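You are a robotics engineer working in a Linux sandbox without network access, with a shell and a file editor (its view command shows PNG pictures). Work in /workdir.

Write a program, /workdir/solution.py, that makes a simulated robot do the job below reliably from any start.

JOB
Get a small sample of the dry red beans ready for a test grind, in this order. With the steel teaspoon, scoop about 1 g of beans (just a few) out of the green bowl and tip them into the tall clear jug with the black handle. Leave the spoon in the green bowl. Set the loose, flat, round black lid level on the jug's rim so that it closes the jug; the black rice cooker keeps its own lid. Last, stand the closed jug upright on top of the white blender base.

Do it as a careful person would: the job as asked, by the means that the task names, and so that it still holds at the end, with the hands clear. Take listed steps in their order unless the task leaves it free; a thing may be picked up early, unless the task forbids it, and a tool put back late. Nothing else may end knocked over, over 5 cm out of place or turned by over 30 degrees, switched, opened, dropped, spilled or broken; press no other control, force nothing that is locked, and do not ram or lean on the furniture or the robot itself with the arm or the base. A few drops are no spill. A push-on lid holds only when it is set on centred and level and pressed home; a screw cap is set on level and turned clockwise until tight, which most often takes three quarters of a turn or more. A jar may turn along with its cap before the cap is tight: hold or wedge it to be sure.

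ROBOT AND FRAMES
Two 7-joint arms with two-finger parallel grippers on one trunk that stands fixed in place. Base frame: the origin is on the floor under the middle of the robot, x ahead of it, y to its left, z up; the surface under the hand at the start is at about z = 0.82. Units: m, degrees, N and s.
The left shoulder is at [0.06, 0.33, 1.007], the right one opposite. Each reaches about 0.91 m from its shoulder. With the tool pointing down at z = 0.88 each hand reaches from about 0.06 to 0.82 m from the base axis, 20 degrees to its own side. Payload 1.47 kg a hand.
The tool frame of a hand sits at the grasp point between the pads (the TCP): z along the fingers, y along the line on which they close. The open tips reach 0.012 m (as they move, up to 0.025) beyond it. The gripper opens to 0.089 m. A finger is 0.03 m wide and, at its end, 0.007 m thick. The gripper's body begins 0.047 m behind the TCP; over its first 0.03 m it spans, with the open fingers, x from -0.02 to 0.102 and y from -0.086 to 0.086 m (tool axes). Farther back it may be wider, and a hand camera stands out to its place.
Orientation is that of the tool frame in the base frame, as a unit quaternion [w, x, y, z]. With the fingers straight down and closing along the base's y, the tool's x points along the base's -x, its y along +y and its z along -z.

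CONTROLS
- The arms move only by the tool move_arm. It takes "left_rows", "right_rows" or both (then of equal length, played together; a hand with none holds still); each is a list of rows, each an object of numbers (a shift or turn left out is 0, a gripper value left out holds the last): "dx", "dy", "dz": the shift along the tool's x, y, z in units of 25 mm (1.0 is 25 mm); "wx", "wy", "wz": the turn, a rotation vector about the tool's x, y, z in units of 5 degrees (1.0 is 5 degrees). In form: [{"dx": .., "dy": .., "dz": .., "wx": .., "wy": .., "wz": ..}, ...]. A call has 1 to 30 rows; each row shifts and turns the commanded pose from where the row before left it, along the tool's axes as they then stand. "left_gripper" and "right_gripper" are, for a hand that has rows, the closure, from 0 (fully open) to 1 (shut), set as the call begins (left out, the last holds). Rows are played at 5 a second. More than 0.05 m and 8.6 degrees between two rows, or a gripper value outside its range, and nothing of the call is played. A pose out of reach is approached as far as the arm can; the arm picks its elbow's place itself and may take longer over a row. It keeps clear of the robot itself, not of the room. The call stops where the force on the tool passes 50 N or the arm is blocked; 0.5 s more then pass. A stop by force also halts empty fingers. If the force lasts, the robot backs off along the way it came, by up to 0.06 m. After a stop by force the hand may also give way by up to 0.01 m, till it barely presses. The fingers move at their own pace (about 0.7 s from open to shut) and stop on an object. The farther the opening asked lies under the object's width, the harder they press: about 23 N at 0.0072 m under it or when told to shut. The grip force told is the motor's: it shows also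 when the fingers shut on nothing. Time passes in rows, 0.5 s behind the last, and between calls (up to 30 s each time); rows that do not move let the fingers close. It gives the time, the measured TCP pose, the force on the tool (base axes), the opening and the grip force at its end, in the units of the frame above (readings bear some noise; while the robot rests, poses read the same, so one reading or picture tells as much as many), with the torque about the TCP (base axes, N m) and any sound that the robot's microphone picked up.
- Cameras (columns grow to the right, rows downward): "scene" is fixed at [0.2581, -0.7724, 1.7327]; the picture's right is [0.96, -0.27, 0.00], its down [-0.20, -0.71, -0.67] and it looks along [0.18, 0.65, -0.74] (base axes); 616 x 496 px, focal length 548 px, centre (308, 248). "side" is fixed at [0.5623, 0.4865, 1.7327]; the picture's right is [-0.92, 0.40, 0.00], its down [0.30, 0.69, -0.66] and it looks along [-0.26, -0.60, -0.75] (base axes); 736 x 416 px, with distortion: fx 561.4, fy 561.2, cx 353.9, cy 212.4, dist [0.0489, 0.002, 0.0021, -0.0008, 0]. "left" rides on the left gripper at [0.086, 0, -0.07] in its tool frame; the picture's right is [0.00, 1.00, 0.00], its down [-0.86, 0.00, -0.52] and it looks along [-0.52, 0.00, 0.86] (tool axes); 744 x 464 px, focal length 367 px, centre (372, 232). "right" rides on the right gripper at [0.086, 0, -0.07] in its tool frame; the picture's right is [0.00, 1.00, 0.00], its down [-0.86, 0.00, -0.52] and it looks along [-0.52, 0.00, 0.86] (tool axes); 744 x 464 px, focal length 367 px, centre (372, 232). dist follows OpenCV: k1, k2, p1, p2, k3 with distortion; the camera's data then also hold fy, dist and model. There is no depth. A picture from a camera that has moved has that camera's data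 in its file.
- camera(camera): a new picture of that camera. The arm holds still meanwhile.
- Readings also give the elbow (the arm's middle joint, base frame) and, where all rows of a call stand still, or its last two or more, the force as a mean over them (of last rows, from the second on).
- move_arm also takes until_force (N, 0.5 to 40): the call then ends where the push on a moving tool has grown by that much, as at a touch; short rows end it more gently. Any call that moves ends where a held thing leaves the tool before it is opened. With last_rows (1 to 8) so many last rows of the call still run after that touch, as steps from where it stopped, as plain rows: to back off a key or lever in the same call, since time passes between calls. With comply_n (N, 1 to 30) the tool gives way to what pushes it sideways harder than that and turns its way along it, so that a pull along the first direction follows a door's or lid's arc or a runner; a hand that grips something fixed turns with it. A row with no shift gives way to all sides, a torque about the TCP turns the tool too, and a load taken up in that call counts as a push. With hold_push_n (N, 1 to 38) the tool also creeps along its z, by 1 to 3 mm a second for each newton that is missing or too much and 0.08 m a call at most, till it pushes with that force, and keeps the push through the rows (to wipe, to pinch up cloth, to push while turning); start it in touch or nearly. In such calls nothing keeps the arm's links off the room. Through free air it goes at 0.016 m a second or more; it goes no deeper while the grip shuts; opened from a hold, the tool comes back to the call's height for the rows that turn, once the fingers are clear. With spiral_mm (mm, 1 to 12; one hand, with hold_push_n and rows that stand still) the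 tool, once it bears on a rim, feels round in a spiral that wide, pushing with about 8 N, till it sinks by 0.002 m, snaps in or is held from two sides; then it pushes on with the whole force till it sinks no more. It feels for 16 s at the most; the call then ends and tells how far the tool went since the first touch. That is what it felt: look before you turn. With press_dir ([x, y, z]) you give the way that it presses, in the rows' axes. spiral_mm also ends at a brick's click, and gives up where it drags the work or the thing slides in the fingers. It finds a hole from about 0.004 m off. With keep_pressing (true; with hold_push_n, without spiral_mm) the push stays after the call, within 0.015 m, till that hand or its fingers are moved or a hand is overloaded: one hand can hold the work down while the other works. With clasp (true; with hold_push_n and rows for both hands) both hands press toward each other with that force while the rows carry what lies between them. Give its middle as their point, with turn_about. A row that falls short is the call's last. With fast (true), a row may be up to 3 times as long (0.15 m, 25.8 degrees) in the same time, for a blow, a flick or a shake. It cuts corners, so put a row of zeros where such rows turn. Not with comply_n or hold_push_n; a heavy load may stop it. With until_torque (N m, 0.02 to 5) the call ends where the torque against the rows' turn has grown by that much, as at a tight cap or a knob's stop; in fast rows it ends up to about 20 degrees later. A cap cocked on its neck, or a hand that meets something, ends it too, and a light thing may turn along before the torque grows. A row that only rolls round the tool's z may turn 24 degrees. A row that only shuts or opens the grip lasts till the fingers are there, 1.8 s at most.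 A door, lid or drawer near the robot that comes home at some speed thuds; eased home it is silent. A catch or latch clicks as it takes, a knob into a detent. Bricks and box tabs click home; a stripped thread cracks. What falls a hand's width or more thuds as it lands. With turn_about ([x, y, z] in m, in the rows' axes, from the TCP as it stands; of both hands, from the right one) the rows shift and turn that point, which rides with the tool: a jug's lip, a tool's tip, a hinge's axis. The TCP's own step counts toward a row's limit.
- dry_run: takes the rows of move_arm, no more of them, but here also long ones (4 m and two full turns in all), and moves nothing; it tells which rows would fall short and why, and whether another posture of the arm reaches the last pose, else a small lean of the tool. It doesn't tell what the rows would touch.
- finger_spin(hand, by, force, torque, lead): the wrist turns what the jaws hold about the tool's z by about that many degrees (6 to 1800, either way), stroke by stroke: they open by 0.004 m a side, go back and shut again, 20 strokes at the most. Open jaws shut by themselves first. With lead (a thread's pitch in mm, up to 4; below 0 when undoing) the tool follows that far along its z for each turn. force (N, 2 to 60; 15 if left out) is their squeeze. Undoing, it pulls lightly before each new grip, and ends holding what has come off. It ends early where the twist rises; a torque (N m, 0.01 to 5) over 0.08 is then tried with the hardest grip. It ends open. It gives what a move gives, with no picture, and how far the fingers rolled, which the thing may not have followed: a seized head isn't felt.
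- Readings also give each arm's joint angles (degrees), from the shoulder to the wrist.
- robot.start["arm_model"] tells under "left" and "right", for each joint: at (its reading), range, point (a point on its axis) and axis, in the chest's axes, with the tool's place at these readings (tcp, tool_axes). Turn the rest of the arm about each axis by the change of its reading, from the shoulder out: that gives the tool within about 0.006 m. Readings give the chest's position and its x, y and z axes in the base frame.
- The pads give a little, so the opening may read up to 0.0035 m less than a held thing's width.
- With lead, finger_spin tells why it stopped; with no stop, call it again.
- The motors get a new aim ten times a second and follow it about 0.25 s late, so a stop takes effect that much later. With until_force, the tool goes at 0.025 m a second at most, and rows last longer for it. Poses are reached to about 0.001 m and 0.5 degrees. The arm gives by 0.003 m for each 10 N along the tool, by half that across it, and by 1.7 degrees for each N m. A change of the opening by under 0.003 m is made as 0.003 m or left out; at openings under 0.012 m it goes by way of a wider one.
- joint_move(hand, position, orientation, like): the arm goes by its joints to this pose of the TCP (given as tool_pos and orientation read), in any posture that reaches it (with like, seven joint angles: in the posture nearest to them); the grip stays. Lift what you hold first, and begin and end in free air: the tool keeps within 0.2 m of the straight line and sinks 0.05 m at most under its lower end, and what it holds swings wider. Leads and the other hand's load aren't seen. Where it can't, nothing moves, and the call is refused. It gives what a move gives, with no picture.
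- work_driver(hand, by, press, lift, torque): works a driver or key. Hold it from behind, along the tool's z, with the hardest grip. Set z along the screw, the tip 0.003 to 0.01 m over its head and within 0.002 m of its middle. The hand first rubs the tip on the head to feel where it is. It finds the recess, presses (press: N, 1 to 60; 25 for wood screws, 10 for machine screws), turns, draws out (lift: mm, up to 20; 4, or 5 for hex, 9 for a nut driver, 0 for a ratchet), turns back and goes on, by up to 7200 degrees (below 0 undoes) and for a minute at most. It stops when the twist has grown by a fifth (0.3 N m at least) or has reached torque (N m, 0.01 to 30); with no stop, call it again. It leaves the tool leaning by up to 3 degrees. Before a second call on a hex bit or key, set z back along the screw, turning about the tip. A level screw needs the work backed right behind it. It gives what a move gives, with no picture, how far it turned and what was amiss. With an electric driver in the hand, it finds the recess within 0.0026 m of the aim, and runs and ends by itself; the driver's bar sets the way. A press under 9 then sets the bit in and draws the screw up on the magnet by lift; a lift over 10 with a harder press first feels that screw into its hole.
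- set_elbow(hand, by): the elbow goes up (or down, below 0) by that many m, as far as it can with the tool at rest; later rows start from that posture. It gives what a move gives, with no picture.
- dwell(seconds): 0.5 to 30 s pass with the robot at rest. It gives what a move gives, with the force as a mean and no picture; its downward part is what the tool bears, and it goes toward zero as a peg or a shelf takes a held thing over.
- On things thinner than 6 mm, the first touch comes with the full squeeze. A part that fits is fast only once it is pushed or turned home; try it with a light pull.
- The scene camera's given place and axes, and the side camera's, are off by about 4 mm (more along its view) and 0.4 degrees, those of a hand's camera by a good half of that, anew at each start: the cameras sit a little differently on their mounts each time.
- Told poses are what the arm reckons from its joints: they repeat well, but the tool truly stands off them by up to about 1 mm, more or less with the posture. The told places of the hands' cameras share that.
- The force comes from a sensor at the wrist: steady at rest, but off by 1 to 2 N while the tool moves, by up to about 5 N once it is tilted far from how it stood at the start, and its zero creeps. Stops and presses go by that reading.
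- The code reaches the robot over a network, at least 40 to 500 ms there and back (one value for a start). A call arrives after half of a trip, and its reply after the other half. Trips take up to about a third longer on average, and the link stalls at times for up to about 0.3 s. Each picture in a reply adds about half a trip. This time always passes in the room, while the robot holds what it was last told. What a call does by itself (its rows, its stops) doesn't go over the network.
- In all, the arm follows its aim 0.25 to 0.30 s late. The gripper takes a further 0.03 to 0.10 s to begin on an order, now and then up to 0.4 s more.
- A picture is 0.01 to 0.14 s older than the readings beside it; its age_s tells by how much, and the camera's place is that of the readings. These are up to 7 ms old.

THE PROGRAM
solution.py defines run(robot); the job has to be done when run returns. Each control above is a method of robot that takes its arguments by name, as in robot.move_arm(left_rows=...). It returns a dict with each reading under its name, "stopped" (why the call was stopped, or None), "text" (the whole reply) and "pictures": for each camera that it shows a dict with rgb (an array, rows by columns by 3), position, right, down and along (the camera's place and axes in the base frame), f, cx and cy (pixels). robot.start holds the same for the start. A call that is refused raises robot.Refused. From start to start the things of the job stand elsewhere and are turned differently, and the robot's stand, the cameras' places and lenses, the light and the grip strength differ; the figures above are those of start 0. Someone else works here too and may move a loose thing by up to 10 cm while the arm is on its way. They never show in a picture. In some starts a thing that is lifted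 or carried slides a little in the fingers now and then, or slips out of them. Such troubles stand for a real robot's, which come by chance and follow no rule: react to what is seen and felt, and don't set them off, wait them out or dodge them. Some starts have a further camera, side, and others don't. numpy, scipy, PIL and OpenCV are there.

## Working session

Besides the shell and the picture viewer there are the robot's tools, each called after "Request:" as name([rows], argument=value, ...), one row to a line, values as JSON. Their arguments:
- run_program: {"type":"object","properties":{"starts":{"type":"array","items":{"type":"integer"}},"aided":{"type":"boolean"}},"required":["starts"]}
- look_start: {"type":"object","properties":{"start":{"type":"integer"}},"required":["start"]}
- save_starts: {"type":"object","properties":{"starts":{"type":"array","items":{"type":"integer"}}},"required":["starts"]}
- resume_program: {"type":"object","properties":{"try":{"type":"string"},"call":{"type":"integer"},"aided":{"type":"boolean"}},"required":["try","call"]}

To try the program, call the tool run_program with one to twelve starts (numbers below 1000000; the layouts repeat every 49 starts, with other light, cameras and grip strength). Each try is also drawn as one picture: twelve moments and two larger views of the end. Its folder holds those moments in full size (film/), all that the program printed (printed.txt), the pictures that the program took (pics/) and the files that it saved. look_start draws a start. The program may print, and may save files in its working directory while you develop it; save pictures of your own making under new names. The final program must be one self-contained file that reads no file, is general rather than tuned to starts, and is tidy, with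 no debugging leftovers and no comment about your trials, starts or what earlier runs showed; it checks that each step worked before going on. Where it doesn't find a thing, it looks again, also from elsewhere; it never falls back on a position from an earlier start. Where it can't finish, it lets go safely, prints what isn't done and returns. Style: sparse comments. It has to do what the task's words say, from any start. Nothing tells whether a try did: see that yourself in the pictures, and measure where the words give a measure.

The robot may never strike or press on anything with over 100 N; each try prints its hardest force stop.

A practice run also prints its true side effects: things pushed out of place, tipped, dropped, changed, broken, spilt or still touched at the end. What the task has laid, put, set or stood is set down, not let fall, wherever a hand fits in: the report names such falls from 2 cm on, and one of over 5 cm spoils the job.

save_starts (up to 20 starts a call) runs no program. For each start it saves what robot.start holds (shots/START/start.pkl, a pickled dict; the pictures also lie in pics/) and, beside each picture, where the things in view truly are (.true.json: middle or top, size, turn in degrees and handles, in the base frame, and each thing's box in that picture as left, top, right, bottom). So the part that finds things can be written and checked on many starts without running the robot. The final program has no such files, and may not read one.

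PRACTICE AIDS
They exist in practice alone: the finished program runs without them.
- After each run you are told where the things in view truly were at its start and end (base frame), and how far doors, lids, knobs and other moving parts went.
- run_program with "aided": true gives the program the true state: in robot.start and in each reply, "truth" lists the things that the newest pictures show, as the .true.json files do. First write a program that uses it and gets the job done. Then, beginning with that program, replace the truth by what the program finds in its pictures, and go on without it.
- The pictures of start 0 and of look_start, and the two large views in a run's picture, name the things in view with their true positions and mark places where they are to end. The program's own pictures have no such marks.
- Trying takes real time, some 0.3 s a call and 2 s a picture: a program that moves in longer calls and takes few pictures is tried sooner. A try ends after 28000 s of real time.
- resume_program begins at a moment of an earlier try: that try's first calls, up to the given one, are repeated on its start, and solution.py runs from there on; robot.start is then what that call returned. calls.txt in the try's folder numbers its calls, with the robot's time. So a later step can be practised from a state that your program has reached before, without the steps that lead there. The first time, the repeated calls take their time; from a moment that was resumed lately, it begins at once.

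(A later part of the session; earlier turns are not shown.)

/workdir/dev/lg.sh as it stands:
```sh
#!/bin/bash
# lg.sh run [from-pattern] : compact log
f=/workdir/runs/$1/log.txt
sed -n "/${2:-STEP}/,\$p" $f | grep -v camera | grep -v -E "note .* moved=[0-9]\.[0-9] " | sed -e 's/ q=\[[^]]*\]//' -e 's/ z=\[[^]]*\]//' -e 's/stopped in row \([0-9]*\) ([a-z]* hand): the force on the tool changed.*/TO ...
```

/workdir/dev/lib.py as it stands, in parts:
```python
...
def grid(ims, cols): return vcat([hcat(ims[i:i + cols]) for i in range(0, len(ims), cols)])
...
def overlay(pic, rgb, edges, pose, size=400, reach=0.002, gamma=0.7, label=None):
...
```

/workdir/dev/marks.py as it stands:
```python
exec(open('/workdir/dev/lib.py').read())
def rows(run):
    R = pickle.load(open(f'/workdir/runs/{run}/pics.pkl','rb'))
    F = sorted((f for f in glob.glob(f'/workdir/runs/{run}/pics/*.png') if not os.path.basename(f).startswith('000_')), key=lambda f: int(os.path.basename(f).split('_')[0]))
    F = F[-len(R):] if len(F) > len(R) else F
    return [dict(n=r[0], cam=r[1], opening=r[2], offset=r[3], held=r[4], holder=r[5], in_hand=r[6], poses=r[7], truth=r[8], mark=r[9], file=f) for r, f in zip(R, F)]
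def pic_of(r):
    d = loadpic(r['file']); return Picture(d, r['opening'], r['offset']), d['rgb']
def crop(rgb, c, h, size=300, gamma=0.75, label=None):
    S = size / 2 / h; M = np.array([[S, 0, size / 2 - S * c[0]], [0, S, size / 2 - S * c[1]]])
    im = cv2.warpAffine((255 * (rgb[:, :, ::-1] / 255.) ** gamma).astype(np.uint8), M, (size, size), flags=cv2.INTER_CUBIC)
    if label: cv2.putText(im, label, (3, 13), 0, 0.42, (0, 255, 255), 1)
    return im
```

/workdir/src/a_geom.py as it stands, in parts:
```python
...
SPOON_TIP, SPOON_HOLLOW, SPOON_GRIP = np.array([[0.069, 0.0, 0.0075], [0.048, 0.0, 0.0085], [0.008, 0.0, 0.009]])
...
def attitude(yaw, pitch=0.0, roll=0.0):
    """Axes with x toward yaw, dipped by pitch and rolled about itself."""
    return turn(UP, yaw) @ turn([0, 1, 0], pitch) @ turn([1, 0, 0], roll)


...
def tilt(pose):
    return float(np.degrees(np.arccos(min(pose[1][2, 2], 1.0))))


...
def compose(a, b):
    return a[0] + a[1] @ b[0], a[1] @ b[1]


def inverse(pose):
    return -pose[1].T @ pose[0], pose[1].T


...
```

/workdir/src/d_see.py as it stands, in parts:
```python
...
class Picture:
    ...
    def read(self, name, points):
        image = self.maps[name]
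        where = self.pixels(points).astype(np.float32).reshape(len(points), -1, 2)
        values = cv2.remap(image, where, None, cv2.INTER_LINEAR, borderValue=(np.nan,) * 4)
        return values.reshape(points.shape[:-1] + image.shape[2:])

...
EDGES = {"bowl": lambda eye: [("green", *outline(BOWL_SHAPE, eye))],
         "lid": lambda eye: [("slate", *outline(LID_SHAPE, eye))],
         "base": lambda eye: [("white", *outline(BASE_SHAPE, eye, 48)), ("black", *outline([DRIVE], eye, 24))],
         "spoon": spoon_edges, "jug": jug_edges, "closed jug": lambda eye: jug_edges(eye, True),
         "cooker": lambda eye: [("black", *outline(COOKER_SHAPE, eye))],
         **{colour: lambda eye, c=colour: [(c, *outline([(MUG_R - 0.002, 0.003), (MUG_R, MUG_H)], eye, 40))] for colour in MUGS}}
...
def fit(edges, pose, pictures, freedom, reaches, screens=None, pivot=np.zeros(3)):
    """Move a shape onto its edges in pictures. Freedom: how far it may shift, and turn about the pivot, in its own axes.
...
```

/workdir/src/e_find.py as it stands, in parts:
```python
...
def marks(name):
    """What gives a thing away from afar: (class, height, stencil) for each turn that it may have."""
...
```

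View /workdir/tmp/m.png

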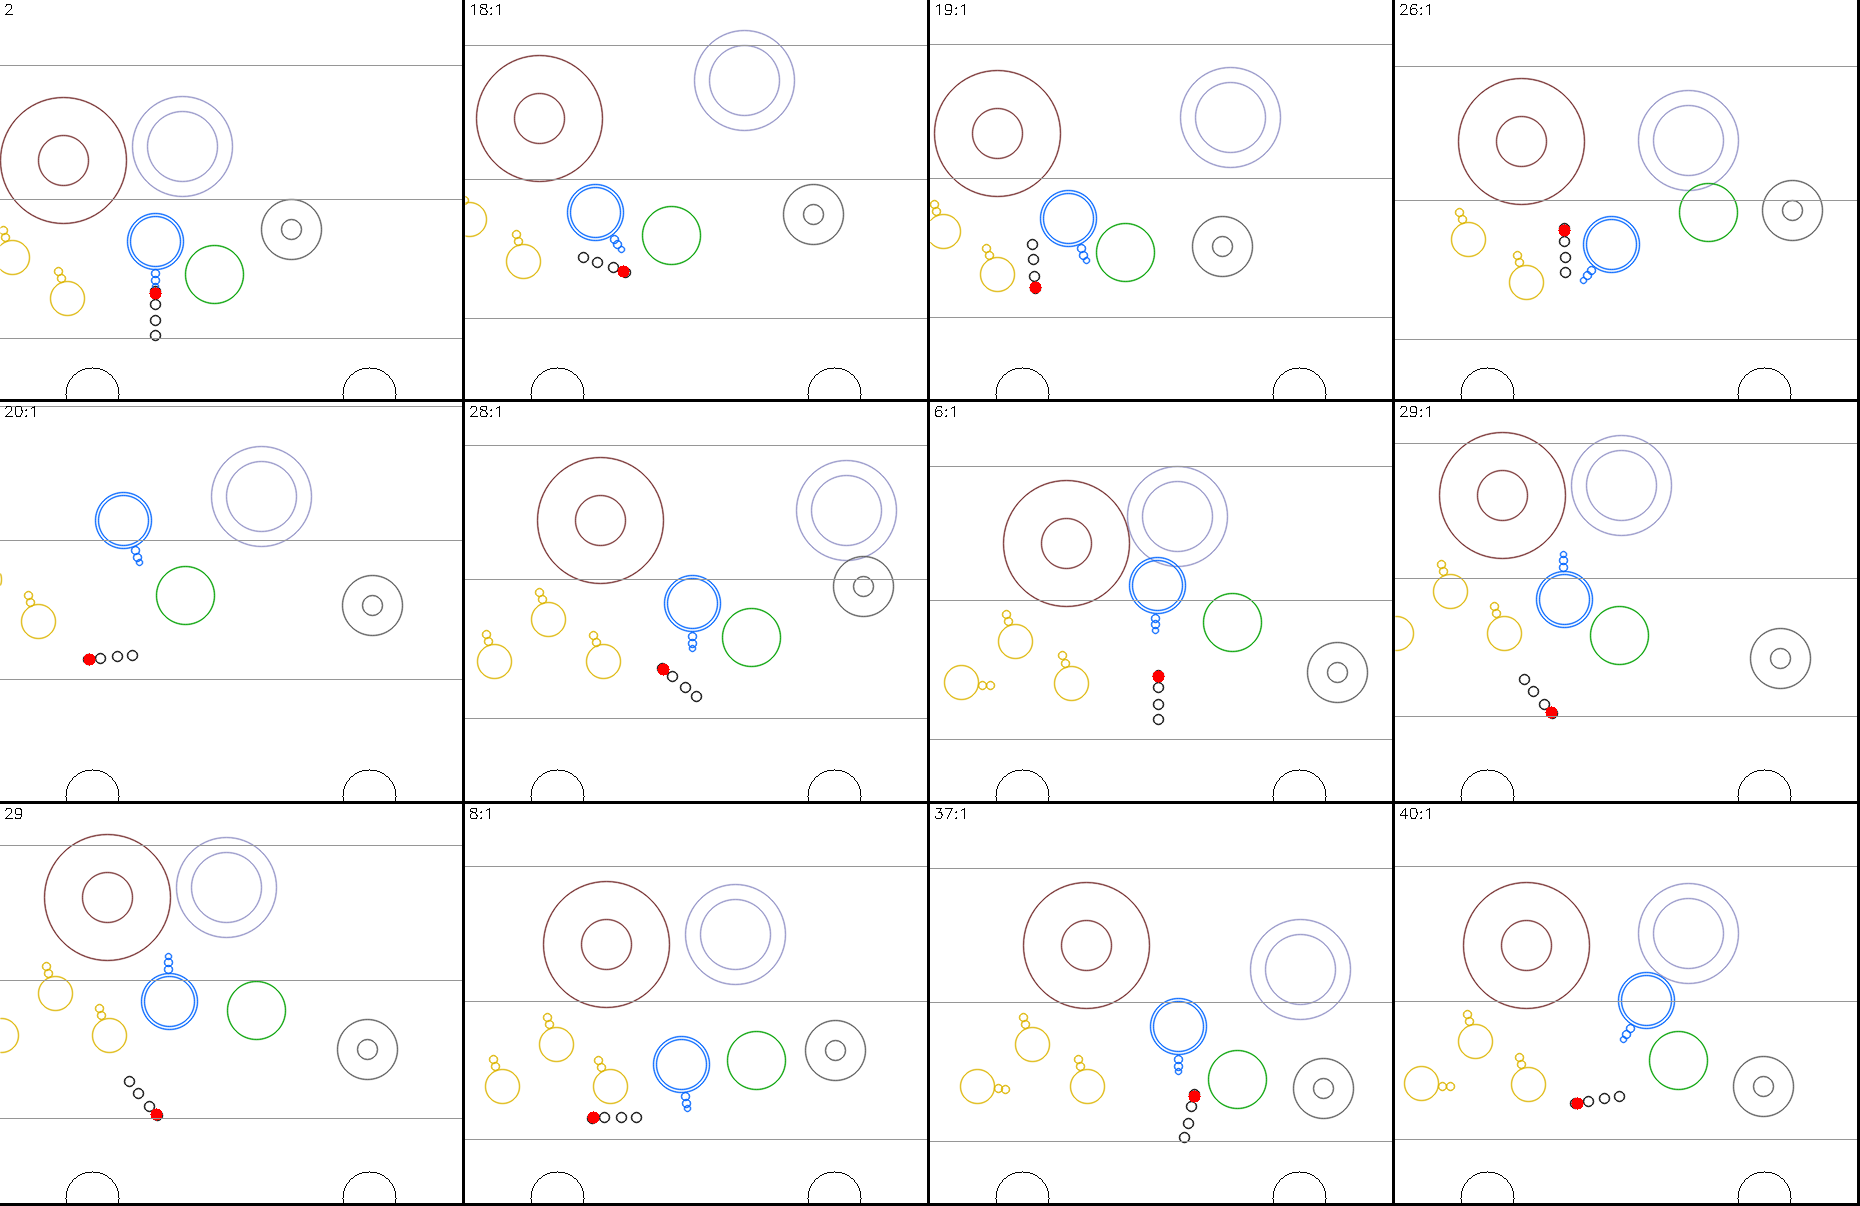

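```bash
cd /workdir && grep -n -E "TROUBLE|best|joint" runs/017_start9/log.txt | sed -e 's/ z=\[[^]]*\]//' -e 's/ w=.* q=/ q=/' | cut -c1-190 | sed -n 1,60p
```

```text
2:  [1] 5.3 joint l n=0  p=[0.2702, 0.4797, 1.22] q=[-46, -31, -1, 103, 12, 112, 75] like_err=1  
3:  [2] 10.4 joint r n=0  p=[0.2698, -0.48, 1.2196] q=[-47, -31, 0, 103, 12, 112, 75] like_err=0  
18:   best scoop and tip the beans (0, (0, 35, 85)) 0.7
19:   best take the spoon for scooping ('left', 25, 15) 0.7
21:  [6] 20.9 joint l n=0  p=[0.2319, 0.185, 1.0898] q=[-12, -62, 40, 131, 10, 100, 85] like_err=0  
48:   best scoop and tip the beans (0, (0, 35, 85)) 0.7
72:   best tip the beans into the jug ((0, 35, 85),) 0.7
78:   best tip the beans into the jug ((0, 35, 85),) 0.7
97:   best scoop and tip the beans (30, (30, 72, 0)) 0.65
98:  [57] 95.0 joint l n=0  p=[0.4431, -0.0489, 1.0778] q=[7, -2, 45, 106, -22, 61, 54] like_err=2  
99:  [58] 96.8 joint l n=0  p=[0.3895, -0.0863, 1.1121] q=[1, 32, 66, 68, -9, 99, 90] like_err=4  
118:   best tip the beans into the jug ((30, 72, 0),) 0.7
124:   best tip the beans into the jug ((30, 72, 0),) 0.7
144:   best scoop and tip the beans (-30, (-30, 35, 85)) 0.6
145:  [92] 145.6 joint l n=0  p=[0.3888, -0.035, 1.111] q=[10, 34, 63, 61, -23, 117, 32] like_err=4  
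146:  [93] 146.7 joint l n=0  p=[0.3888, -0.0349, 1.111] q=[10, 34, 63, 61, -23, 117, 32] like_err=4  
147:  [94] 147.9 joint l n=0  p=[0.3888, -0.0349, 1.111] q=[10, 34, 63, 61, -23, 117, 32] like_err=4  
148:  [95] 149.0 joint l n=0  p=[0.3888, -0.0349, 1.111] q=[10, 34, 63, 61, -23, 117, 32] like_err=4  
149:  [96] 150.1 joint l n=0  p=[0.3888, -0.0349, 1.111] q=[10, 34, 63, 61, -23, 117, 32] like_err=4  
150:  [97] 151.2 joint l n=0  p=[0.3888, -0.0349, 1.111] q=[10, 34, 63, 61, -23, 117, 32] like_err=4  
151:  [98] 152.3 joint l n=0  p=[0.3888, -0.0349, 1.111] q=[10, 34, 63, 61, -23, 117, 32] like_err=4  
152:  [99] 153.5 joint l n=0  p=[0.3888, -0.0349, 1.111] q=[10, 34, 63, 61, -23, 117, 32] like_err=4  
153:TROUBLE the left arm did not take the posture asked
156:   best scoop and tip the beans (-30, (-30, 35, 85)) 0.7
157:  [101] 156.2 joint l n=0  p=[0.3888, -0.0349, 1.111] q=[10, 34, 63, 61, -23, 117, 32] like_err=4  
158:  [102] 157.3 joint l n=0  p=[0.3888, -0.0349, 1.111] q=[10, 34, 63, 61, -23, 117, 32] like_err=4  
159:  [103] 158.4 joint l n=0  p=[0.3888, -0.0349, 1.111] q=[10, 34, 63, 61, -23, 117, 32] like_err=4  
160:  [104] 159.5 joint l n=0  p=[0.3888, -0.0349, 1.111] q=[10, 34, 63, 61, -23, 117, 32] like_err=4  
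161:  [105] 160.6 joint l n=0  p=[0.3888, -0.0349, 1.111] q=[10, 34, 63, 61, -23, 117, 32] like_err=4  
162:  [106] 161.7 joint l n=0  p=[0.3888, -0.0349, 1.111] q=[10, 34, 63, 61, -23, 117, 32] like_err=4  
163:  [107] 162.8 joint l n=0  p=[0.3888, -0.0349, 1.111] q=[10, 34, 63, 61, -23, 117, 32] like_err=4  
164:  [108] 163.9 joint l n=0  p=[0.3888, -0.0349, 1.111] q=[10, 34, 63, 61, -23, 117, 32] like_err=4  
165:TROUBLE the left arm did not take the posture asked
168:   best scoop and tip the beans (-30, (-30, 35, 85)) 0.67
169:  [110] 166.7 joint l n=0  p=[0.3888, -0.0349, 1.111] q=[10, 34, 63, 61, -23, 117, 32] like_err=4  
170:  [111] 167.8 joint l n=0  p=[0.3888, -0.0349, 1.111] q=[10, 34, 63, 61, -23, 117, 32] like_err=4  
171:  [112] 168.9 joint l n=0  p=[0.3888, -0.0349, 1.111] q=[10, 34, 63, 61, -23, 117, 32] like_err=4  
172:  [113] 170.0 joint l n=0  p=[0.3888, -0.0349, 1.111] q=[10, 34, 63, 61, -23, 117, 32] like_err=4  
173:  [114] 171.1 joint l n=0  p=[0.3888, -0.0349, 1.111] q=[10, 34, 63, 61, -23, 117, 32] like_err=4  
174:  [115] 172.3 joint l n=0  p=[0.3888, -0.0349, 1.111] q=[10, 34, 63, 61, -23, 117, 32] like_err=4  
175:  [116] 173.4 joint l n=0  p=[0.3888, -0.0349, 1.111] q=[10, 34, 63, 61, -23, 117, 32] like_err=4  
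176:  [117] 174.5 joint l n=0  p=[0.3888, -0.0349, 1.111] q=[10, 34, 63, 61, -23, 117, 32] like_err=4  
177:TROUBLE the left arm did not take the posture asked
180:   best put the spoon down (array([0.28, 0.05, 0.82]), 0) 0.12
200:   best scoop and tip the beans (-30, (-30, 35, 85)) 0.49
201:   best take the spoon for scooping ('left', 25, 15) 0.62
203:  [136] 226.9 joint l n=0  p=[0.2548, 0.0681, 1.0895] q=[108, -57, -26, 140, -44, 82, 63] like_err=6  
227:   best scoop and tip the beans (-30, (-30, 35, -85)) 0.64
228:  [153] 251.3 joint l n=0  p=[0.3324, 0.0088, 1.2269] q=[60, -13, 13, 101, -46, 95, 40] like_err=3  
229:  [154] 253.3 joint l n=0  p=[0.3905, -0.036, 1.1121] q=[15, 39, 62, 52, -24, 123, 34] like_err=4  
230:  [155] 254.5 joint l n=0  p=[0.3907, -0.036, 1.1121] q=[15, 39, 61, 52, -24, 123, 34] like_err=4  
231:  [156] 255.7 joint l n=0  p=[0.3907, -0.036, 1.1121] q=[15, 39, 61, 52, -24, 123, 34] like_err=4  
232:  [157] 256.9 joint l n=0  p=[0.3907, -0.036, 1.1121] q=[15, 39, 61, 52, -24, 123, 34] like_err=4  
233:  [158] 258.1 joint l n=0  p=[0.3907, -0.036, 1.1121] q=[15, 39, 61, 52, -24, 123, 34] like_err=4  
234:  [159] 259.2 joint l n=0  p=[0.3907, -0.036, 1.1121] q=[15, 39, 61, 52, -24, 123, 34] like_err=4  
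235:  [160] 260.5 joint l n=0  p=[0.3907, -0.036, 1.1121] q=[15, 39, 61, 52, -24, 123, 34] like_err=4  
236:  [161] 261.7 joint l n=0  p=[0.3907, -0.036, 1.1121] q=[15, 39, 61, 52, -24, 123, 34] like_err=4  
237:TROUBLE the left arm did not take the posture asked
240:   best scoop and tip the beans (-30, (-30, 35, -85)) 0.63
241:  [163] 264.4 joint l n=0  p=[0.3907, -0.036, 1.1121] q=[15, 39, 61, 52, -24, 123, 34] like_err=4  
```

```bash
cd /workdir && dev/lg.sh 017_start7 "STEP closing" 210 | grep -v -E "dwell|note" | sed -e 's/ T=\[[^]]*\]//' | sed -n 1,200p | grep -A3 -B8 -E "^seat" | head -70
```

```text
[233] 398.6 r n=20 {uf: 2} p=[0.4664,0.1211,1.0779] w=0.0509/27.9 F=[-0.2,-0.3,0.0]  TOUCH 8
[235] 401.6 r n=1  p=[0.4667,0.1212,1.0768] w=0.0509/27.4 F=[-0.1,0.0,1.2]  
[237] 403.7 r n=1  p=[0.4667,0.1212,1.0766] w=0.0509/27.4 F=[0.3,-0.3,3.1]  
[239] 405.8 r n=1  p=[0.4667,0.1216,1.0754] w=0.0509/27.4 F=[0.6,0.1,3.7]  
[241] 407.9 r n=1  p=[0.4663,0.1218,1.0744] w=0.0509/27.5 F=[0.7,0.2,3.6]  
[243] 410.0 r n=1  p=[0.4674,0.1217,1.0737] w=0.0509/27.4 F=[0.8,0.0,4.0]  
[245] 412.1 r n=1  p=[0.4677,0.1217,1.0736] w=0.0509/27.0 F=[0.7,-0.4,4.9]  
[247] 414.2 r n=1  p=[0.4679,0.122,1.0736] w=0.0509/27.4 F=[0.9,-0.8,5.9]  
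seat [2.  1.2 6.4]
[249] 417.1 r n=5  p=[0.4676,0.1222,1.1199] w=0.0509/27.0 F=[-0.4,-0.4,0.1]  
TROUBLE the lid does not sink into the jug's mouth
STEP closing the jug 3
--
best look closer ('left',120,0.32) 0.55
[289] 484.5 l n=4  p=[0.3585,0.3138,1.2346] w=0.0239/0.1 F=[0.1,-0.4,0.5]  
[293] 487.6 r n=5 {uf: 4} p=[0.4713,0.1213,1.0835] w=0.0502/23.9 F=[-0.5,-0.2,-0.9]  
[295] 491.3 r n=20 {uf: 2} p=[0.4718,0.1216,1.0707] w=0.0502/24.4 F=[-0.7,-0.3,0.4]  TOUCH 9
[297] 493.4 r n=1  p=[0.4711,0.1211,1.0707] w=0.0502/24.4 F=[0.4,-0.4,1.4]  
[299] 495.5 r n=1  p=[0.4709,0.1211,1.0706] w=0.0502/24.0 F=[-0.7,-1.0,3.0]  
[301] 497.6 r n=1  p=[0.471,0.121,1.0704] w=0.0502/24.2 F=[-0.2,0.6,3.1]  
[303] 499.8 r n=1  p=[0.471,0.121,1.0704] w=0.0502/24.3 F=[-0.3,-1.1,4.7]  
seat [-0.5 -0.1  7.2]
[305] 502.7 r n=5  p=[0.4708,0.1217,1.1166] w=0.0502/24.8 F=[-0.4,0.0,-0.9]  
TROUBLE the lid does not sink into the jug's mouth
STEP closing the jug 4
--
[311] 509.1 l n=4  p=[0.3583,0.3143,1.2361] w=0.0239/0.1 F=[-0.1,0.5,0.7]  
[315] 512.1 r n=5 {uf: 4} p=[0.4712,0.1193,1.0858] w=0.0502/24.2 F=[-0.2,0.1,-0.7]  
[317] 515.8 r n=20 {uf: 2} p=[0.472,0.1195,1.0721] w=0.0502/23.9 F=[0.1,-0.3,-0.1]  TOUCH 9
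[319] 518.1 r n=1  p=[0.471,0.1197,1.0722] w=0.0502/24.6 F=[0.3,-0.6,1.1]  
[321] 520.2 r n=1  p=[0.4711,0.1197,1.072] w=0.0502/24.3 F=[0.0,-0.3,2.0]  
[323] 522.3 r n=1  p=[0.4712,0.1195,1.0712] w=0.0502/24.3 F=[0.0,-1.0,3.6]  
[325] 524.4 r n=1  p=[0.4713,0.1192,1.0707] w=0.0502/24.0 F=[0.3,-0.2,3.9]  
[327] 526.5 r n=1  p=[0.4712,0.1194,1.0706] w=0.0502/24.0 F=[-0.3,-1.1,4.6]  
seat [-0.4 -0.3  4.6]
[329] 529.2 r n=1 {'right_gripper': 0.1573033707865168} p=[0.4711,0.1192,1.0706] w=0.0745/0.0 F=[-0.03,-0.07,0.3]  
[330] 530.9 r n=5  p=[0.4582,0.124,1.1147] w=0.0745/0.0 F=[-0.1,-0.1,-0.3]  
STEP standing the jug on the base 0
```

```bash
cd /workdir && sed -n '/STEP closing/,$p' runs/017_start7/log.txt | grep -E "held lid|TROUBLE|seat|best|note (jug|lid)" | cut -c1-220; for s in 0 5 6 8; do echo == $s; grep -E "held lid|seat" runs/017_start$s/log.txt | cut -c1-220; done
cat > tmp/t14.py <<'E'
exec(open('/workdir/dev/marks.py').read())
R=[r for r in rows('017_start7') if r['held']=='lid' and r['cam']==r['holder']]
ims=[]
for r in R[:12]:
    p,rgb=pic_of(r); ims.append(overlay(p,rgb,EDGES['lid'],compose(p.tool,r['in_hand']),330,label=str(r['n'])))
cv2.imwrite('tmp/m.png',grid(ims,5))
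E
python3 tmp/t14.py
```

```text
   best take the lid ('right', 180, -15, 0) 0.55
   note lid [0.5066, -0.2177] 0 f=1.00 s=0.62 doubt=2.6 moved=2.1 err=[0.6, 3.3]
   note lid [0.5075, -0.2182] 0 f=1.00 s=0.75 doubt=2.0 moved=1.1 err=[1.5, 2.8]
   note lid [0.5646, -0.218] 0 f=0.90 s=1.00 doubt=2.1 moved=57.1 err=[5.6, 2.0]
TROUBLE the lid has moved
   best take the lid ('right', 180, -30, 0) 0.4
   note lid [0.5952, -0.215] 0 f=0.95 s=0.68 doubt=2.3 moved=30.7 err=[2.2, 3.0]
TROUBLE the lid has moved
   best take the lid ('right', 180, -30, 0) 0.4
   note lid [0.5955, -0.2155] 0 f=1.00 s=0.55 doubt=2.2 moved=0.6 err=[2.5, 2.5]
   note lid [0.5995, -0.215] 0 f=0.66 s=0.78 doubt=2.0 moved=4.1 err=[6.5, 3.0]
   held lid f=0.48 s=0.97 shift=[-3.1, 2.1, 3.7] turn=[0.1, 0.6, 0.0] at=[0.5966, -0.2133, 0.823] ypr=[0.0, 0.7, 0.1] true=[0.593, -0.215, 0.839] 40.0 tilt=0 z=[0.82, 0.859]
   held lid f=0.31 s=0.97 shift=[-2.4, 5.0, 1.1] turn=[0.8, 0.3, 0.0] at=[0.5971, -0.2095, 1.0643] ypr=[-0.0, 0.4, 0.6] true=[0.593, -0.214, 1.084] 40.0 tilt=0 z=[1.064, 1.103]
   best put the lid on the jug (180.0,) 0.64
   held lid f=0.30 s=1.00 shift=[-0.4, -1.0, 0.5] turn=[-0.5, -0.1, 0.0] at=[0.4681, 0.1194, 1.066] ypr=[0.2, 0.0, -0.7] true=[0.464, 0.12, 1.086] 40.0 tilt=0 z=[1.066, 1.106]
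   seat [2.  1.2 6.4]
TROUBLE the lid does not sink into the jug's mouth
   best put the lid down (array([ 0.4975, -0.3   ,  0.82  ]), -45) 0.53
   note jug [0.4701, 0.1214] 179 f=0.89 s=0.78 doubt=6.6 moved=1.3 err=[0.1, 0.9],-2.2
   note lid [0.4937, -0.2923] -45 f=1.00 s=0.42 doubt=3.1 moved=8.7 err=[1.7, 2.7]
   note jug [0.4701, 0.1213] 179 f=0.92 s=0.78 doubt=6.4 moved=0.1 err=[0.1, 0.9],-2.2
   best take the lid ('right', 180, -15, 0) 0.54
   note lid [0.4924, -0.2911] -45 f=1.00 s=0.63 doubt=2.6 moved=1.7 err=[0.4, 3.9]
   note lid [0.4934, -0.2919] -45 f=1.00 s=0.73 doubt=2.0 moved=1.3 err=[1.4, 3.1]
   note lid [0.4947, -0.2918] -45 f=0.81 s=0.90 doubt=1.7 moved=1.3 err=[2.7, 3.2]
   held lid f=0.90 s=0.83 shift=[-0.8, 1.7, 2.8] turn=[-0.0, -0.2, 0.1] at=[0.4952, -0.2906, 0.822] ypr=[-44.9, -0.2, -0.1] true=[0.492, -0.293, 0.839] -2.0 tilt=0 z=[0.82, 0.859]
   held lid f=0.90 s=0.85 shift=[-1.9, -2.3, 1.2] turn=[0.9, 0.1, 0.1] at=[0.4924, -0.291, 1.0664] ypr=[-44.9, 0.1, 0.4] true=[0.493, -0.293, 1.083] -3.0 tilt=0 z=[1.063, 1.103]
   best put the lid on the jug (-179.63093906592763,) 0.67
   note jug [0.4701, 0.1214] 179 f=0.96 s=0.68 doubt=6.8 moved=0.1 err=[0.1, 0.9],-2.3
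   held lid f=0.88 s=0.87 shift=[-0.0, 1.0, 0.3] turn=[0.3, 0.2, 0.1] at=[0.4722, 0.1229, 1.0659] ypr=[-45.0, 0.3, 0.4] true=[0.471, 0.121, 1.083] -11.0 tilt=1 z=[1.062, 1.103]
   best look closer ('left', 120, 0.32) 0.55
   note jug [0.47, 0.1216] 180 f=0.98 s=0.66 doubt=4.7 moved=0.3 err=[0.0, 1.2],-1.5
   note jug [0.4701, 0.1216] 180 f=0.98 s=0.66 doubt=4.7 moved=0.0 err=[0.1, 1.2],-1.5
   seat [-0.5 -0.1  7.2]
TROUBLE the lid does not sink into the jug's mouth
   best put the lid on the jug (-194.45073721150428,) 0.65
   note jug [0.4697, 0.1212] 179 f=0.96 s=0.68 doubt=6.8 moved=0.5 err=[-0.3, 0.8],-2.3
   held lid f=0.73 s=0.85 shift=[-2.6, 0.6, -2.2] turn=[-0.6, 1.8, 0.0] at=[0.4694, 0.1243, 1.0627] ypr=[-60.3, 1.3, -0.7] true=[0.469, 0.121, 1.077] -30.0 tilt=1 z=[1.056, 1.098]
   best look closer ('left', 120, 0.32) -0.08
   note jug [0.4703, 0.1216] 180 f=0.94 s=0.68 doubt=4.7 moved=0.7 err=[0.3, 1.2],-1.4
   note jug [0.4704, 0.1218] 180 f=0.95 s=0.69 doubt=4.7 moved=0.2 err=[0.4, 1.3],-1.4
   seat [-0.4 -0.3  4.6]
   best put the jug on the base ('left', 1, 20, 43, 0.19, 0) 0.62
   best carry the jug to the base (0.19, 0) 0.7
== 0
   held lid f=0.98 s=0.82 shift=[-0.2, -0.2, 1.8] turn=[0.1, -1.0, 0.0] at=[0.4167, -0.3176, 0.8211] ypr=[0.0, -0.9, 0.0] true=[0.416, -0.318, 0.839] -121.0 tilt=0 z=[0.82, 0.859]
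   held lid f=0.96 s=0.82 shift=[-0.1, -0.2, 0.6] turn=[-0.1, -0.0, 0.1] at=[0.4174, -0.3176, 1.0662] ypr=[-0.0, -0.9, 0.1] true=[0.417, -0.317, 1.084] -121.0 tilt=0 z=[1.065, 1.104]
   held lid f=0.92 s=0.82 shift=[0.0, 0.1, 0.3] turn=[0.2, 0.1, -0.1] at=[0.4689, 0.0259, 1.0654] ypr=[-0.1, -0.1, -0.0] true=[0.469, 0.026, 1.084] -121.0 tilt=1 z=[1.063, 1.105]
   seat [-0.6  0.2  0.5]
== 5
   held lid f=1.00 s=0.82 shift=[0.6, -0.6, 0.3] turn=[-0.2, -0.0, 0.0] at=[0.3552, -0.3586, 0.82] ypr=[-0.0, -0.1, -0.1] true=[0.354, -0.358, 0.839] -128.0 tilt=0 z=[0.82, 0.859]
   held lid f=1.00 s=0.82 shift=[0.6, -0.3, 0.7] turn=[-0.2, -0.3, 0.1] at=[0.3553, -0.3583, 1.0655] ypr=[-0.0, -0.4, -0.2] true=[0.354, -0.358, 1.084] -128.0 tilt=0 z=[1.065, 1.104]
   held lid f=0.86 s=0.82 shift=[0.7, -0.3, -0.5] turn=[0.1, 0.2, 0.1] at=[0.4709, -0.0235, 1.0646] ypr=[-0.2, 0.2, 0.3] true=[0.47, -0.023, 1.085] -133.0 tilt=1 z=[1.064, 1.105]
   seat [ 0.3 -0.3 -0.8]
== 6
   held lid f=1.00 s=0.80 shift=[-0.3, 1.3, 1.9] turn=[0.0, -0.7, 0.0] at=[0.4041, -0.3847, 0.8212] ypr=[0.0, -0.6, -0.0] true=[0.403, -0.385, 0.839] 158.0 tilt=0 z=[0.82, 0.859]
   held lid f=1.00 s=0.80 shift=[0.6, -0.0, 0.7] turn=[0.1, -0.1, 0.0] at=[0.4044, -0.385, 1.066] ypr=[-0.0, -0.7, -0.0] true=[0.403, -0.385, 1.084] 158.0 tilt=0 z=[1.065, 1.104]
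   held lid f=0.96 s=0.80 shift=[1.0, -0.0, 0.4] turn=[0.2, 0.0, -0.0] at=[0.471, 0.0065, 1.0657] ypr=[0.1, 0.2, 0.5] true=[0.47, 0.006, 1.083] 158.0 tilt=1 z=[1.063, 1.104]
   seat [ 1.  -1.   0.7]
== 8
   held lid f=0.94 s=0.80 shift=[0.3, 0.2, 0.9] turn=[-0.2, -0.7, -0.0] at=[0.4139, -0.3316, 0.8205] ypr=[0.0, -0.7, -0.1] true=[0.412, -0.332, 0.839] 122.0 tilt=0 z=[0.82, 0.859]
   held lid f=0.96 s=0.80 shift=[0.3, 0.9, 1.4] turn=[0.1, -0.5, -0.0] at=[0.4145, -0.3313, 0.8206] ypr=[0.0, -0.5, 0.2] true=[0.412, -0.332, 0.839] 124.0 tilt=0 z=[0.82, 0.859]
   held lid f=1.00 s=0.83 shift=[0.6, 0.2, 1.4] turn=[0.2, -0.7, 0.0] at=[0.4137, -0.3275, 0.821] ypr=[0.1, -0.6, 0.3] true=[0.412, -0.329, 0.839] 127.0 tilt=0 z=[0.82, 0.859]
   held lid f=1.00 s=0.83 shift=[0.9, 0.7, 0.4] turn=[0.2, -0.2, 0.0] at=[0.4142, -0.3284, 1.0653] ypr=[0.1, -0.7, 0.6] true=[0.413, -0.33, 1.084] 124.0 tilt=0 z=[1.064, 1.103]
   held lid f=0.84 s=0.83 shift=[0.8, 0.2, 0.8] turn=[-0.1, 0.1, -0.0] at=[0.4698, -0.0059, 1.0665] ypr=[0.1, 0.1, 0.0] true=[0.469, -0.007, 1.085] 122.0 tilt=1 z=[1.064, 1.106]
   seat [0.2 0.1 0. ]
```

View /workdir/tmp/m.png

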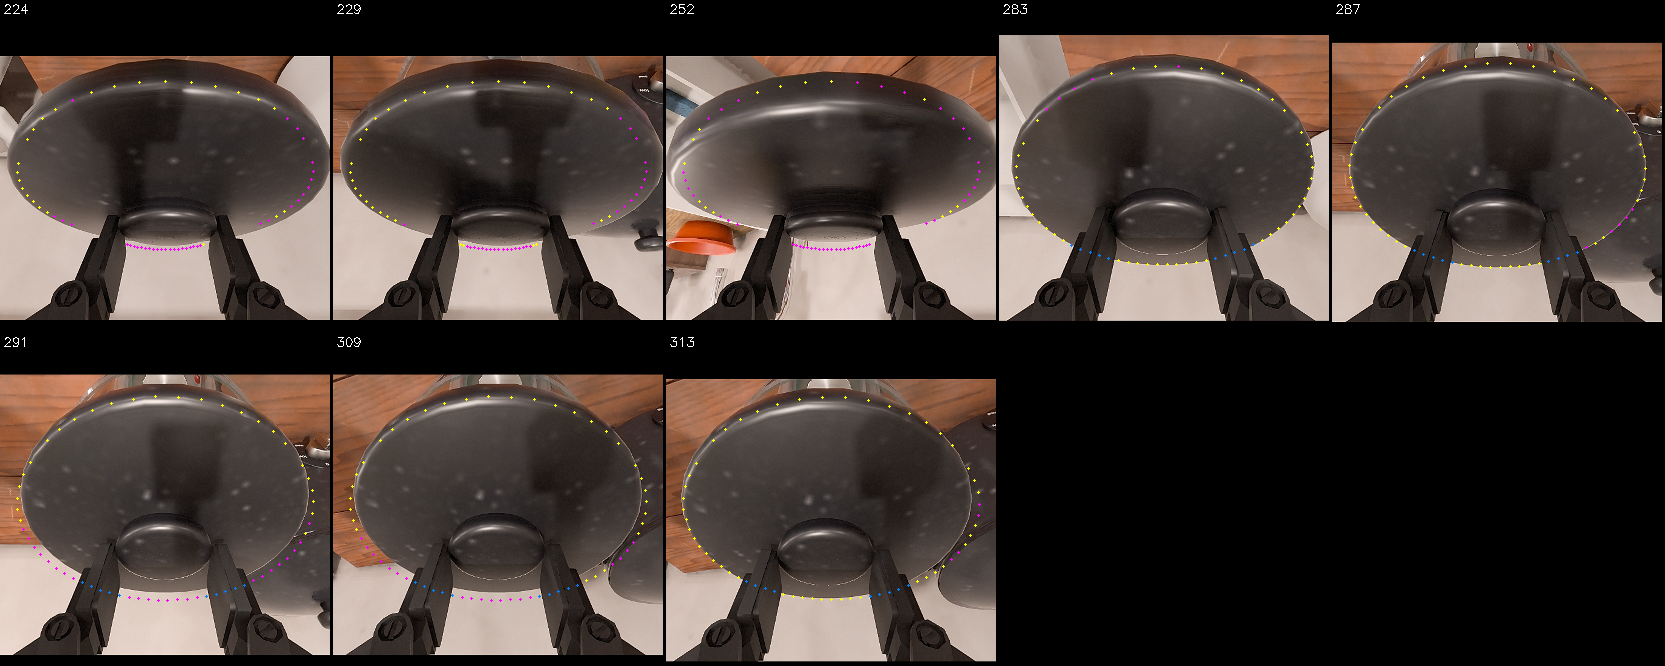

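```bash
cd /workdir && cat > tmp/t15.py <<'E'
exec(open('/workdir/dev/marks.py').read())
for run in sys.argv[1:]:
    out=[];last=None
    for r in rows(run):
        t=r['truth'].get('plastic bowl')
        if not t: continue
        c=np.array(t['centre'][:2]+[t['yaw']/1000])
        if last is not None and np.abs(c-last).max()>0.0015: out.append(f"{r['n']}:{(1000*(c-last)).round().astype(int).tolist()}")
        last=c
    print(run,*out)
E
python3 tmp/t15.py 017_start{0,3,4,5,6,7,8,9}; for s in 0 5 6 7 9; do grep COUNT runs/017_start$s/log.txt | sed -e 's/ *COUNT//' -e 's/ in jug /j/' | tr '\n' ' '; echo; done
```

```text
017_start0
017_start3 101:[1, 0, -2]
017_start4 179:[53, -33, -2] 201:[-1, 60, 0] 222:[-29, 54, 1] 243:[-2, 41, 0] 264:[-17, 38, -4] 285:[5, 2, -1] 302:[0, 5, 0] 336:[1, -2, 1]
017_start5 39:[0, -1, -2]
017_start6 136:[-2, 1, -1]
017_start7 74:[-3, -1, 2]
017_start8 70:[1, 0, -360] 104:[31, -17, 1] 138:[-4, 3, 0] 163:[17, 0, -1] 186:[17, -10, 359] 209:[26, -1, 0] 230:[20, -11, 1] 251:[4, -2, 0] 288:[18, -13, -2]
017_start9 36:[1, 0, -360] 71:[2, 1, 1]
 [1, 1]j0  [1, 1]j0  [0, 0]j1  [1, 1]j1  [1, 1]j1  [0, 0]j2  [2, 2]j2  [2, 2]j2  [0, 0]j4 
 [2, 2]j0  [2, 2]j0  [2, 2]j2  [2, 2]j0  [2, 2]j0  [0, 0]j2  [2, 2]j2  [2, 2]j2  [0, 0]j4 
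 [2, 2]j0  [2, 2]j0  [0, 0]j2  [1, 1]j2  [1, 1]j2  [0, 0]j3  [0, 0]j3  [0, 0]j3  [1, 1]j3  [1, 1]j3  [0, 0]j4 
 [0, 0]j0  [0, 0]j0  [1, 1]j0  [1, 1]j0  [0, 0]j1  [1, 1]j1  [2, 1, 1]j1  [0, 0]j2  [2, 2]j2  [2, 2]j2  [0, 0]j4 
 [1, 1]j0  [1, 1]j0  [0, 0]j1  [1, 1]j1  [1, 1]j1  [0, 0]j2 
```

```bash
cd /workdir && cat > tmp/t16.py <<'E'
exec(open('/workdir/dev/marks.py').read())
def nudged(pose, slide, nod):
    r = attitude(0, nod)
    return compose(pose, (SPOON_GRIP - r @ SPOON_GRIP + [slide, 0, 0], r))
def track(pic, pose):
    fits=[fit(spoon_edges, nudged(pose,s,n), [pic], (0.004,0.001,0.0015,0.1,0.15,0.03), (0.004,0.002,0.001,0.0005,0.0005), None, SPOON_GRIP) for s,n in ((0,0),(-0.005,0),(-0.01,0),(0.005,0),(0,10),(0,-10),(-0.005,10))]
    return max(fits,key=lambda f:f[1]*f[2])
for run in sys.argv[1:]:
  R=[r for r in rows(run) if r['held']=='spoon' and r['cam']==r['holder']]; out=[]; last=None; ih=None
  for r in R:
    pic,_=pic_of(r)
    if ih is None or r['n']-last>25: ih=r['in_hand']; out.append('\n NEW')
    last=r['n']
    pose,f,s=track(pic,compose(pic.tool,ih))
    if f>0.5: ih=compose(inverse(pic.tool),pose)
    t=r['truth'].get('teaspoon')
    c=pose[1].T@(pose[0]+pose[1]@[0,0,0.007]-t['centre'])
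    big=abs(c[0])>0.002 or abs(c[2])>0.002 or abs(tilt(pose)-t['tilt'])>4 or f<0.7
    out.append(f"{r['n']}{'s' if tilt(pose)>30 else 'L'}:{f*100:.0f}/{s*100:.0f}:{c[0]*1000:.0f},{c[2]*1000:.0f},{tilt(pose)-t['tilt']:.0f}°" if big else '.')
  print(run,*out)
E
export OMP_NUM_THREADS=1; time python3 tmp/t16.py 017_start{0,3,4,5,6,7,8,9}
```

```text
017_start0 
 NEW . 40s:29/44:2,0,4° 43s:54/44:2,0,4° . . . . 60L:26/35:-7,0,3° 62L:26/35:-7,0,3° 63L:26/35:-7,0,3° 70L:24/34:-10,-0,1° 72L:24/34:-10,-0,1° 74s:43/43:1,-0,2° 77s:62/43:1,0,1° . . . . 94L:38/41:-1,1,1° 96L:38/41:-1,1,1° 97L:41/42:-1,1,-0° 104L:42/41:-0,0,1° 106L:44/41:-0,0,1° 108s:27/44:2,1,4° 111s:52/44:1,2,4° 114s:81/44:1,2,5° 120L:83/42:-0,2,-2° 122L:83/42:-0,2,-1° . 128L:32/43:-0,3,-7° 130L:32/43:-0,3,-7° 131L:34/40:-2,1,7° 138L:32/40:-2,-0,7° 140L:32/40:-2,-0,7° 142L:85/43:1,2,4° 145s:34/45:3,3,10° 148s:60/45:4,3,11° 151s:75/46:5,4,14°
017_start3 
 NEW 84L:92/45:1,-1,-13° 86s:68/45:2,-0,1° . .
017_start4 
 NEW 24L:100/43:-3,-0,4° 26L:100/45:-3,-1,-4° 
 NEW 79L:100/44:-4,-0,2° 81L:100/46:-9,-1,3° 
 NEW . 116s:23/43:1,2,8° 119s:55/45:4,2,9° 122s:80/46:6,3,13° 128L:93/42:0,2,-4° . 132L:91/39:-1,3,-2° 136L:50/40:1,4,-6° 138L:48/40:1,4,-6° 139L:50/38:-1,3,-2° 146L:48/38:-0,2,-2° 148L:52/36:-2,1,6° 150s:58/39:0,2,-1° 153s:80/40:1,3,4° 156s:98/41:1,4,6° 162L:100/36:0,6,-6° 164L:100/36:0,6,-6° 167s:26/39:7,6,6° 170s:50/38:4,8,17° 173s:86/39:5,8,16° 179L:100/34:2,7,-11° 181L:100/33:1,7,-9° 185s:100/30:-0,10,12° 189s:89/32:2,12,16° 192s:89/35:4,12,20° 195s:100/35:4,13,22° 201L:100/30:-1,13,-18° 203L:100/30:-1,12,-16° 206s:100/30:-1,12,15° 210s:100/30:-1,12,14° 213s:100/30:-1,12,14° 216s:94/32:2,13,16° 222L:97/31:1,13,-17° 224L:100/30:0,13,-16° 227s:100/30:-1,13,14° 231s:100/30:-1,12,14° 234s:100/30:0,12,13° 237s:100/30:-0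,12,14° 243L:97/30:-0,12,-13° 245L:100/29:-1,12,-13° 248s:97/31:0,12,16° 252s:92/34:2,13,19° 255s:85/35:5,13,22° 258s:85/35:3,15,24° 264L:94/31:0,16,-21° 266L:97/30:0,16,-21° 269s:89/32:2,17,23° 273s:83/32:1,16,22° 276s:97/33:2,17,23° 279s:100/32:2,17,20° 285L:100/28:0,14,1° 287L:100/29:3,15,5° 290s:82/25:-5,16,14° 293s:75/25:-6,16,14° 296s:72/26:-6,16,15° 302L:66/26:1,16,6° 304L:68/28:5,17,9° 306L:59/31:8,18,13° 310L:62/36:12,19,16° 312L:71/41:16,20,19° 313L:74/43:19,22,21° 320L:68/43:19,20,20° 322L:70/42:19,20,20° 324s:87/35:10,20,27° 327s:97/31:7,18,23° 330s:92/35:11,19,26° 336L:66/35:10,21,23° 338L:66/35:10,21,22° 340L:61/35:10,20,22° 344L:61/33:10,21,23° 346L:61/33:10,21,23° 347L:61/33:10,21,22°
017_start5 
 NEW . 27s:30/42:2,3,11° 30s:57/42:1,2,9° 33s:87/41:2,3,5° 39L:71/45:4,4,-8° 41L:74/45:6,6,-3° 43L:70/45:6,5,-3° 47L:49/45:4,5,-2° 49L:45/45:4,5,1° 50L:43/46:7,6,2° 57L:31/45:4,6,2° 59L:34/43:1,6,-3° 61L:31/45:4,6,2° 63L:30/43:1,6,-3° 65L:33/45:3,6,2° 69L:40/44:2,5,1° 71L:27/45:3,6,4° 72L:27/45:3,6,3° 79L:31/45:5,5,-1° 81L:37/45:5,5,-1° 83s:79/43:1,2,9° 86s:100/41:0,3,5° 89s:98/41:-1,2,5° 95L:80/41:-1,2,-4° 97L:78/41:0,3,-6° 99L:93/40:-1,3,-3° 103L:68/40:-3,1,-7° 105L:63/42:0,2,-8° 106L:65/42:-0,2,-8° 113L:61/40:-1,3,-4° 115L:62/41:-0,3,-7° 117L:95/40:-2,3,3° 121s:85/42:-0,3,7° 124s:100/42:1,4,8° 127s:100/42:1,5,11°
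017_start6 
 NEW 36L:100/43:1,0,-10° 39s:58/44:2,2,5° . . . 53L:74/45:5,2,-7° 55L:76/46:6,3,-4° 59L:55/46:6,3,-4° 61L:55/46:6,3,-4° 62L:55/46:5,3,-4° 69L:62/44:2,3,-7° 71L:66/43:2,3,-8° . . . . . . 93L:50/40:-0,-1,5° 95L:53/41:-0,-0,5° 96L:48/42:1,1,-2° 103L:65/42:1,-0,2° 105L:70/42:1,-0,1° . . . . . . . . . . 142s:64/43:1,-0,0° . 148s:92/45:2,1,6° . . . . . . 172L:59/42:0,-0,-2° 174L:60/41:-1,-0,-1° 176L:93/42:0,-0,4° . . .
017_start7 
 NEW . 27s:70/39:-1,-1,-4° . . . . . . . . . . . . . . 78L:64/38:0,1,-1° 83L:27/41:2,3,-1° 85L:27/41:2,3,-1° 86L:24/41:2,3,-1° 93L:21/38:-1,0,-2° 95L:24/38:-1,0,-2° . . . . . . 119L:30/39:1,3,-10° 121L:33/39:1,3,-10° 123L:30/39:1,2,-10° 124L:30/39:1,3,-10° 131L:29/37:-1,1,1° 133L:38/34:-2,-1,11° 135s:7/38:-0,2,8° 138s:14/40:3,1,-1° 141s:60/39:2,2,4° . 149L:76/38:1,2,-5° 151L:93/37:-0,2,-2° 156L:26/39:0,3,-7° 158L:26/39:0,3,-7° 159L:26/39:0,3,-7° 166L:24/35:-3,2,2° 168L:21/35:-3,2,2° 170L:63/37:1,1,2° 173s:5/37:-1,2,3° 176s:14/39:0,2,1° 179s:58/39:0,3,2°
017_start8 
 NEW . 24s:40/44:2,1,6° 27s:65/44:2,1,5° . . . . 44L:32/40:-2,-1,4° 46L:30/40:-2,-1,4° 47L:25/40:-2,-1,3° 54L:33/44:0,-2,10° 56L:30/43:1,-0,2° 58s:29/41:1,1,-0° 61s:57/43:5,5,12° 64s:81/44:8,6,16° 70L:95/38:1,4,-6° 72L:93/38:1,4,-4° 74L:95/34:1,5,-6° 78L:31/33:3,9,3° 80L:45/30:0,7,-3° 81L:35/34:4,9,1° 88L:43/34:3,9,2° 90L:43/34:3,8,1° 92s:53/31:1,8,9° 95s:83/33:3,10,14° 98s:97/35:4,10,18° 104L:55/28:-0,7,-6° 106L:72/26:-1,9,3° 108L:57/27:2,10,9° 112L:50/29:7,11,11° 114L:48/30:7,11,11° 115L:50/29:7,11,11° 122L:76/30:6,10,11° 124L:76/30:6,10,11° 126s:94/31:7,10,12° 129s:79/35:10,11,14° 132s:67/39:15,11,16° 138L:38/41:18,7,13° 140L:38/41:18,7,13° 142L:38/41:18,7,13° 144L:52/42:19,8,15° 151s:73/40:19,14,23° 154s:84/35:14,13,20° 157s:86/33:13,13,19° 163s:89/25:9,18,36° 165s:89/25:13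,18,38° 167s:100/28:18,19,40° 174s:70/40:22,9,22° 177s:73/40:22,9,22° 180s:92/35:17,8,18° 186L:32/40:23,9,19° 188L:32/36:19,8,16° 190L:36/40:23,10,17° 197s:89/32:17,12,20° 200s:89/32:17,11,19° 203s:85/37:20,13,21° 209s:75/40:25,12,23° 211s:72/43:29,13,25° 214s:70/42:28,12,24° 218s:69/41:27,12,24° 221s:71/41:27,11,23° 224s:94/32:18,9,18° 230L:74/38:22,11,21° 232L:74/38:22,12,21° 235s:71/38:22,12,22° 239s:74/39:23,12,22° 242s:70/42:27,13,24° 245s:86/34:18,11,20° 251s:50/38:22,13,22° 253s:50/38:23,14,22° 255s:40/38:23,13,22° 259s:35/36:24,15,21° 261s:38/36:24,15,21° 262s:35/36:24,15,21° 269s:68/34:22,15,22° 271s:58/39:26,17,24° 273s:67/38:25,17,24° 276s:78/36:24,16,24° 279s:97/29:20,16,22° 282s:79/35:25,16,24°
017_start9 
 NEW . 24s:60/43:1,0,1° . 30s:92/47:5,3,12° . . 40L:91/43:1,2,-4° 44L:31/45:2,4,-8° 46L:33/45:2,4,-8° 47L:33/45:2,4,-8° 54L:27/41:-2,2,-3° 56L:29/41:-2,2,-3° 59s:65/44:2,5,8° 62s:82/45:5,7,14° 65s:94/46:6,6,15° 71L:96/42:0,6,-7° 73L:96/42:-0,5,-7° 75L:98/42:1,5,-7° 79L:43/42:1,4,-8° 81L:42/44:2,5,-9° 82L:42/44:3,5,-9° 89L:44/44:2,5,-8° 91L:41/42:0,5,-8° 
 NEW 120L:100/39:1,3,-4° 
 NEW .
real	0m45.320s
user	0m43.710s
sys	0m0.631s
```

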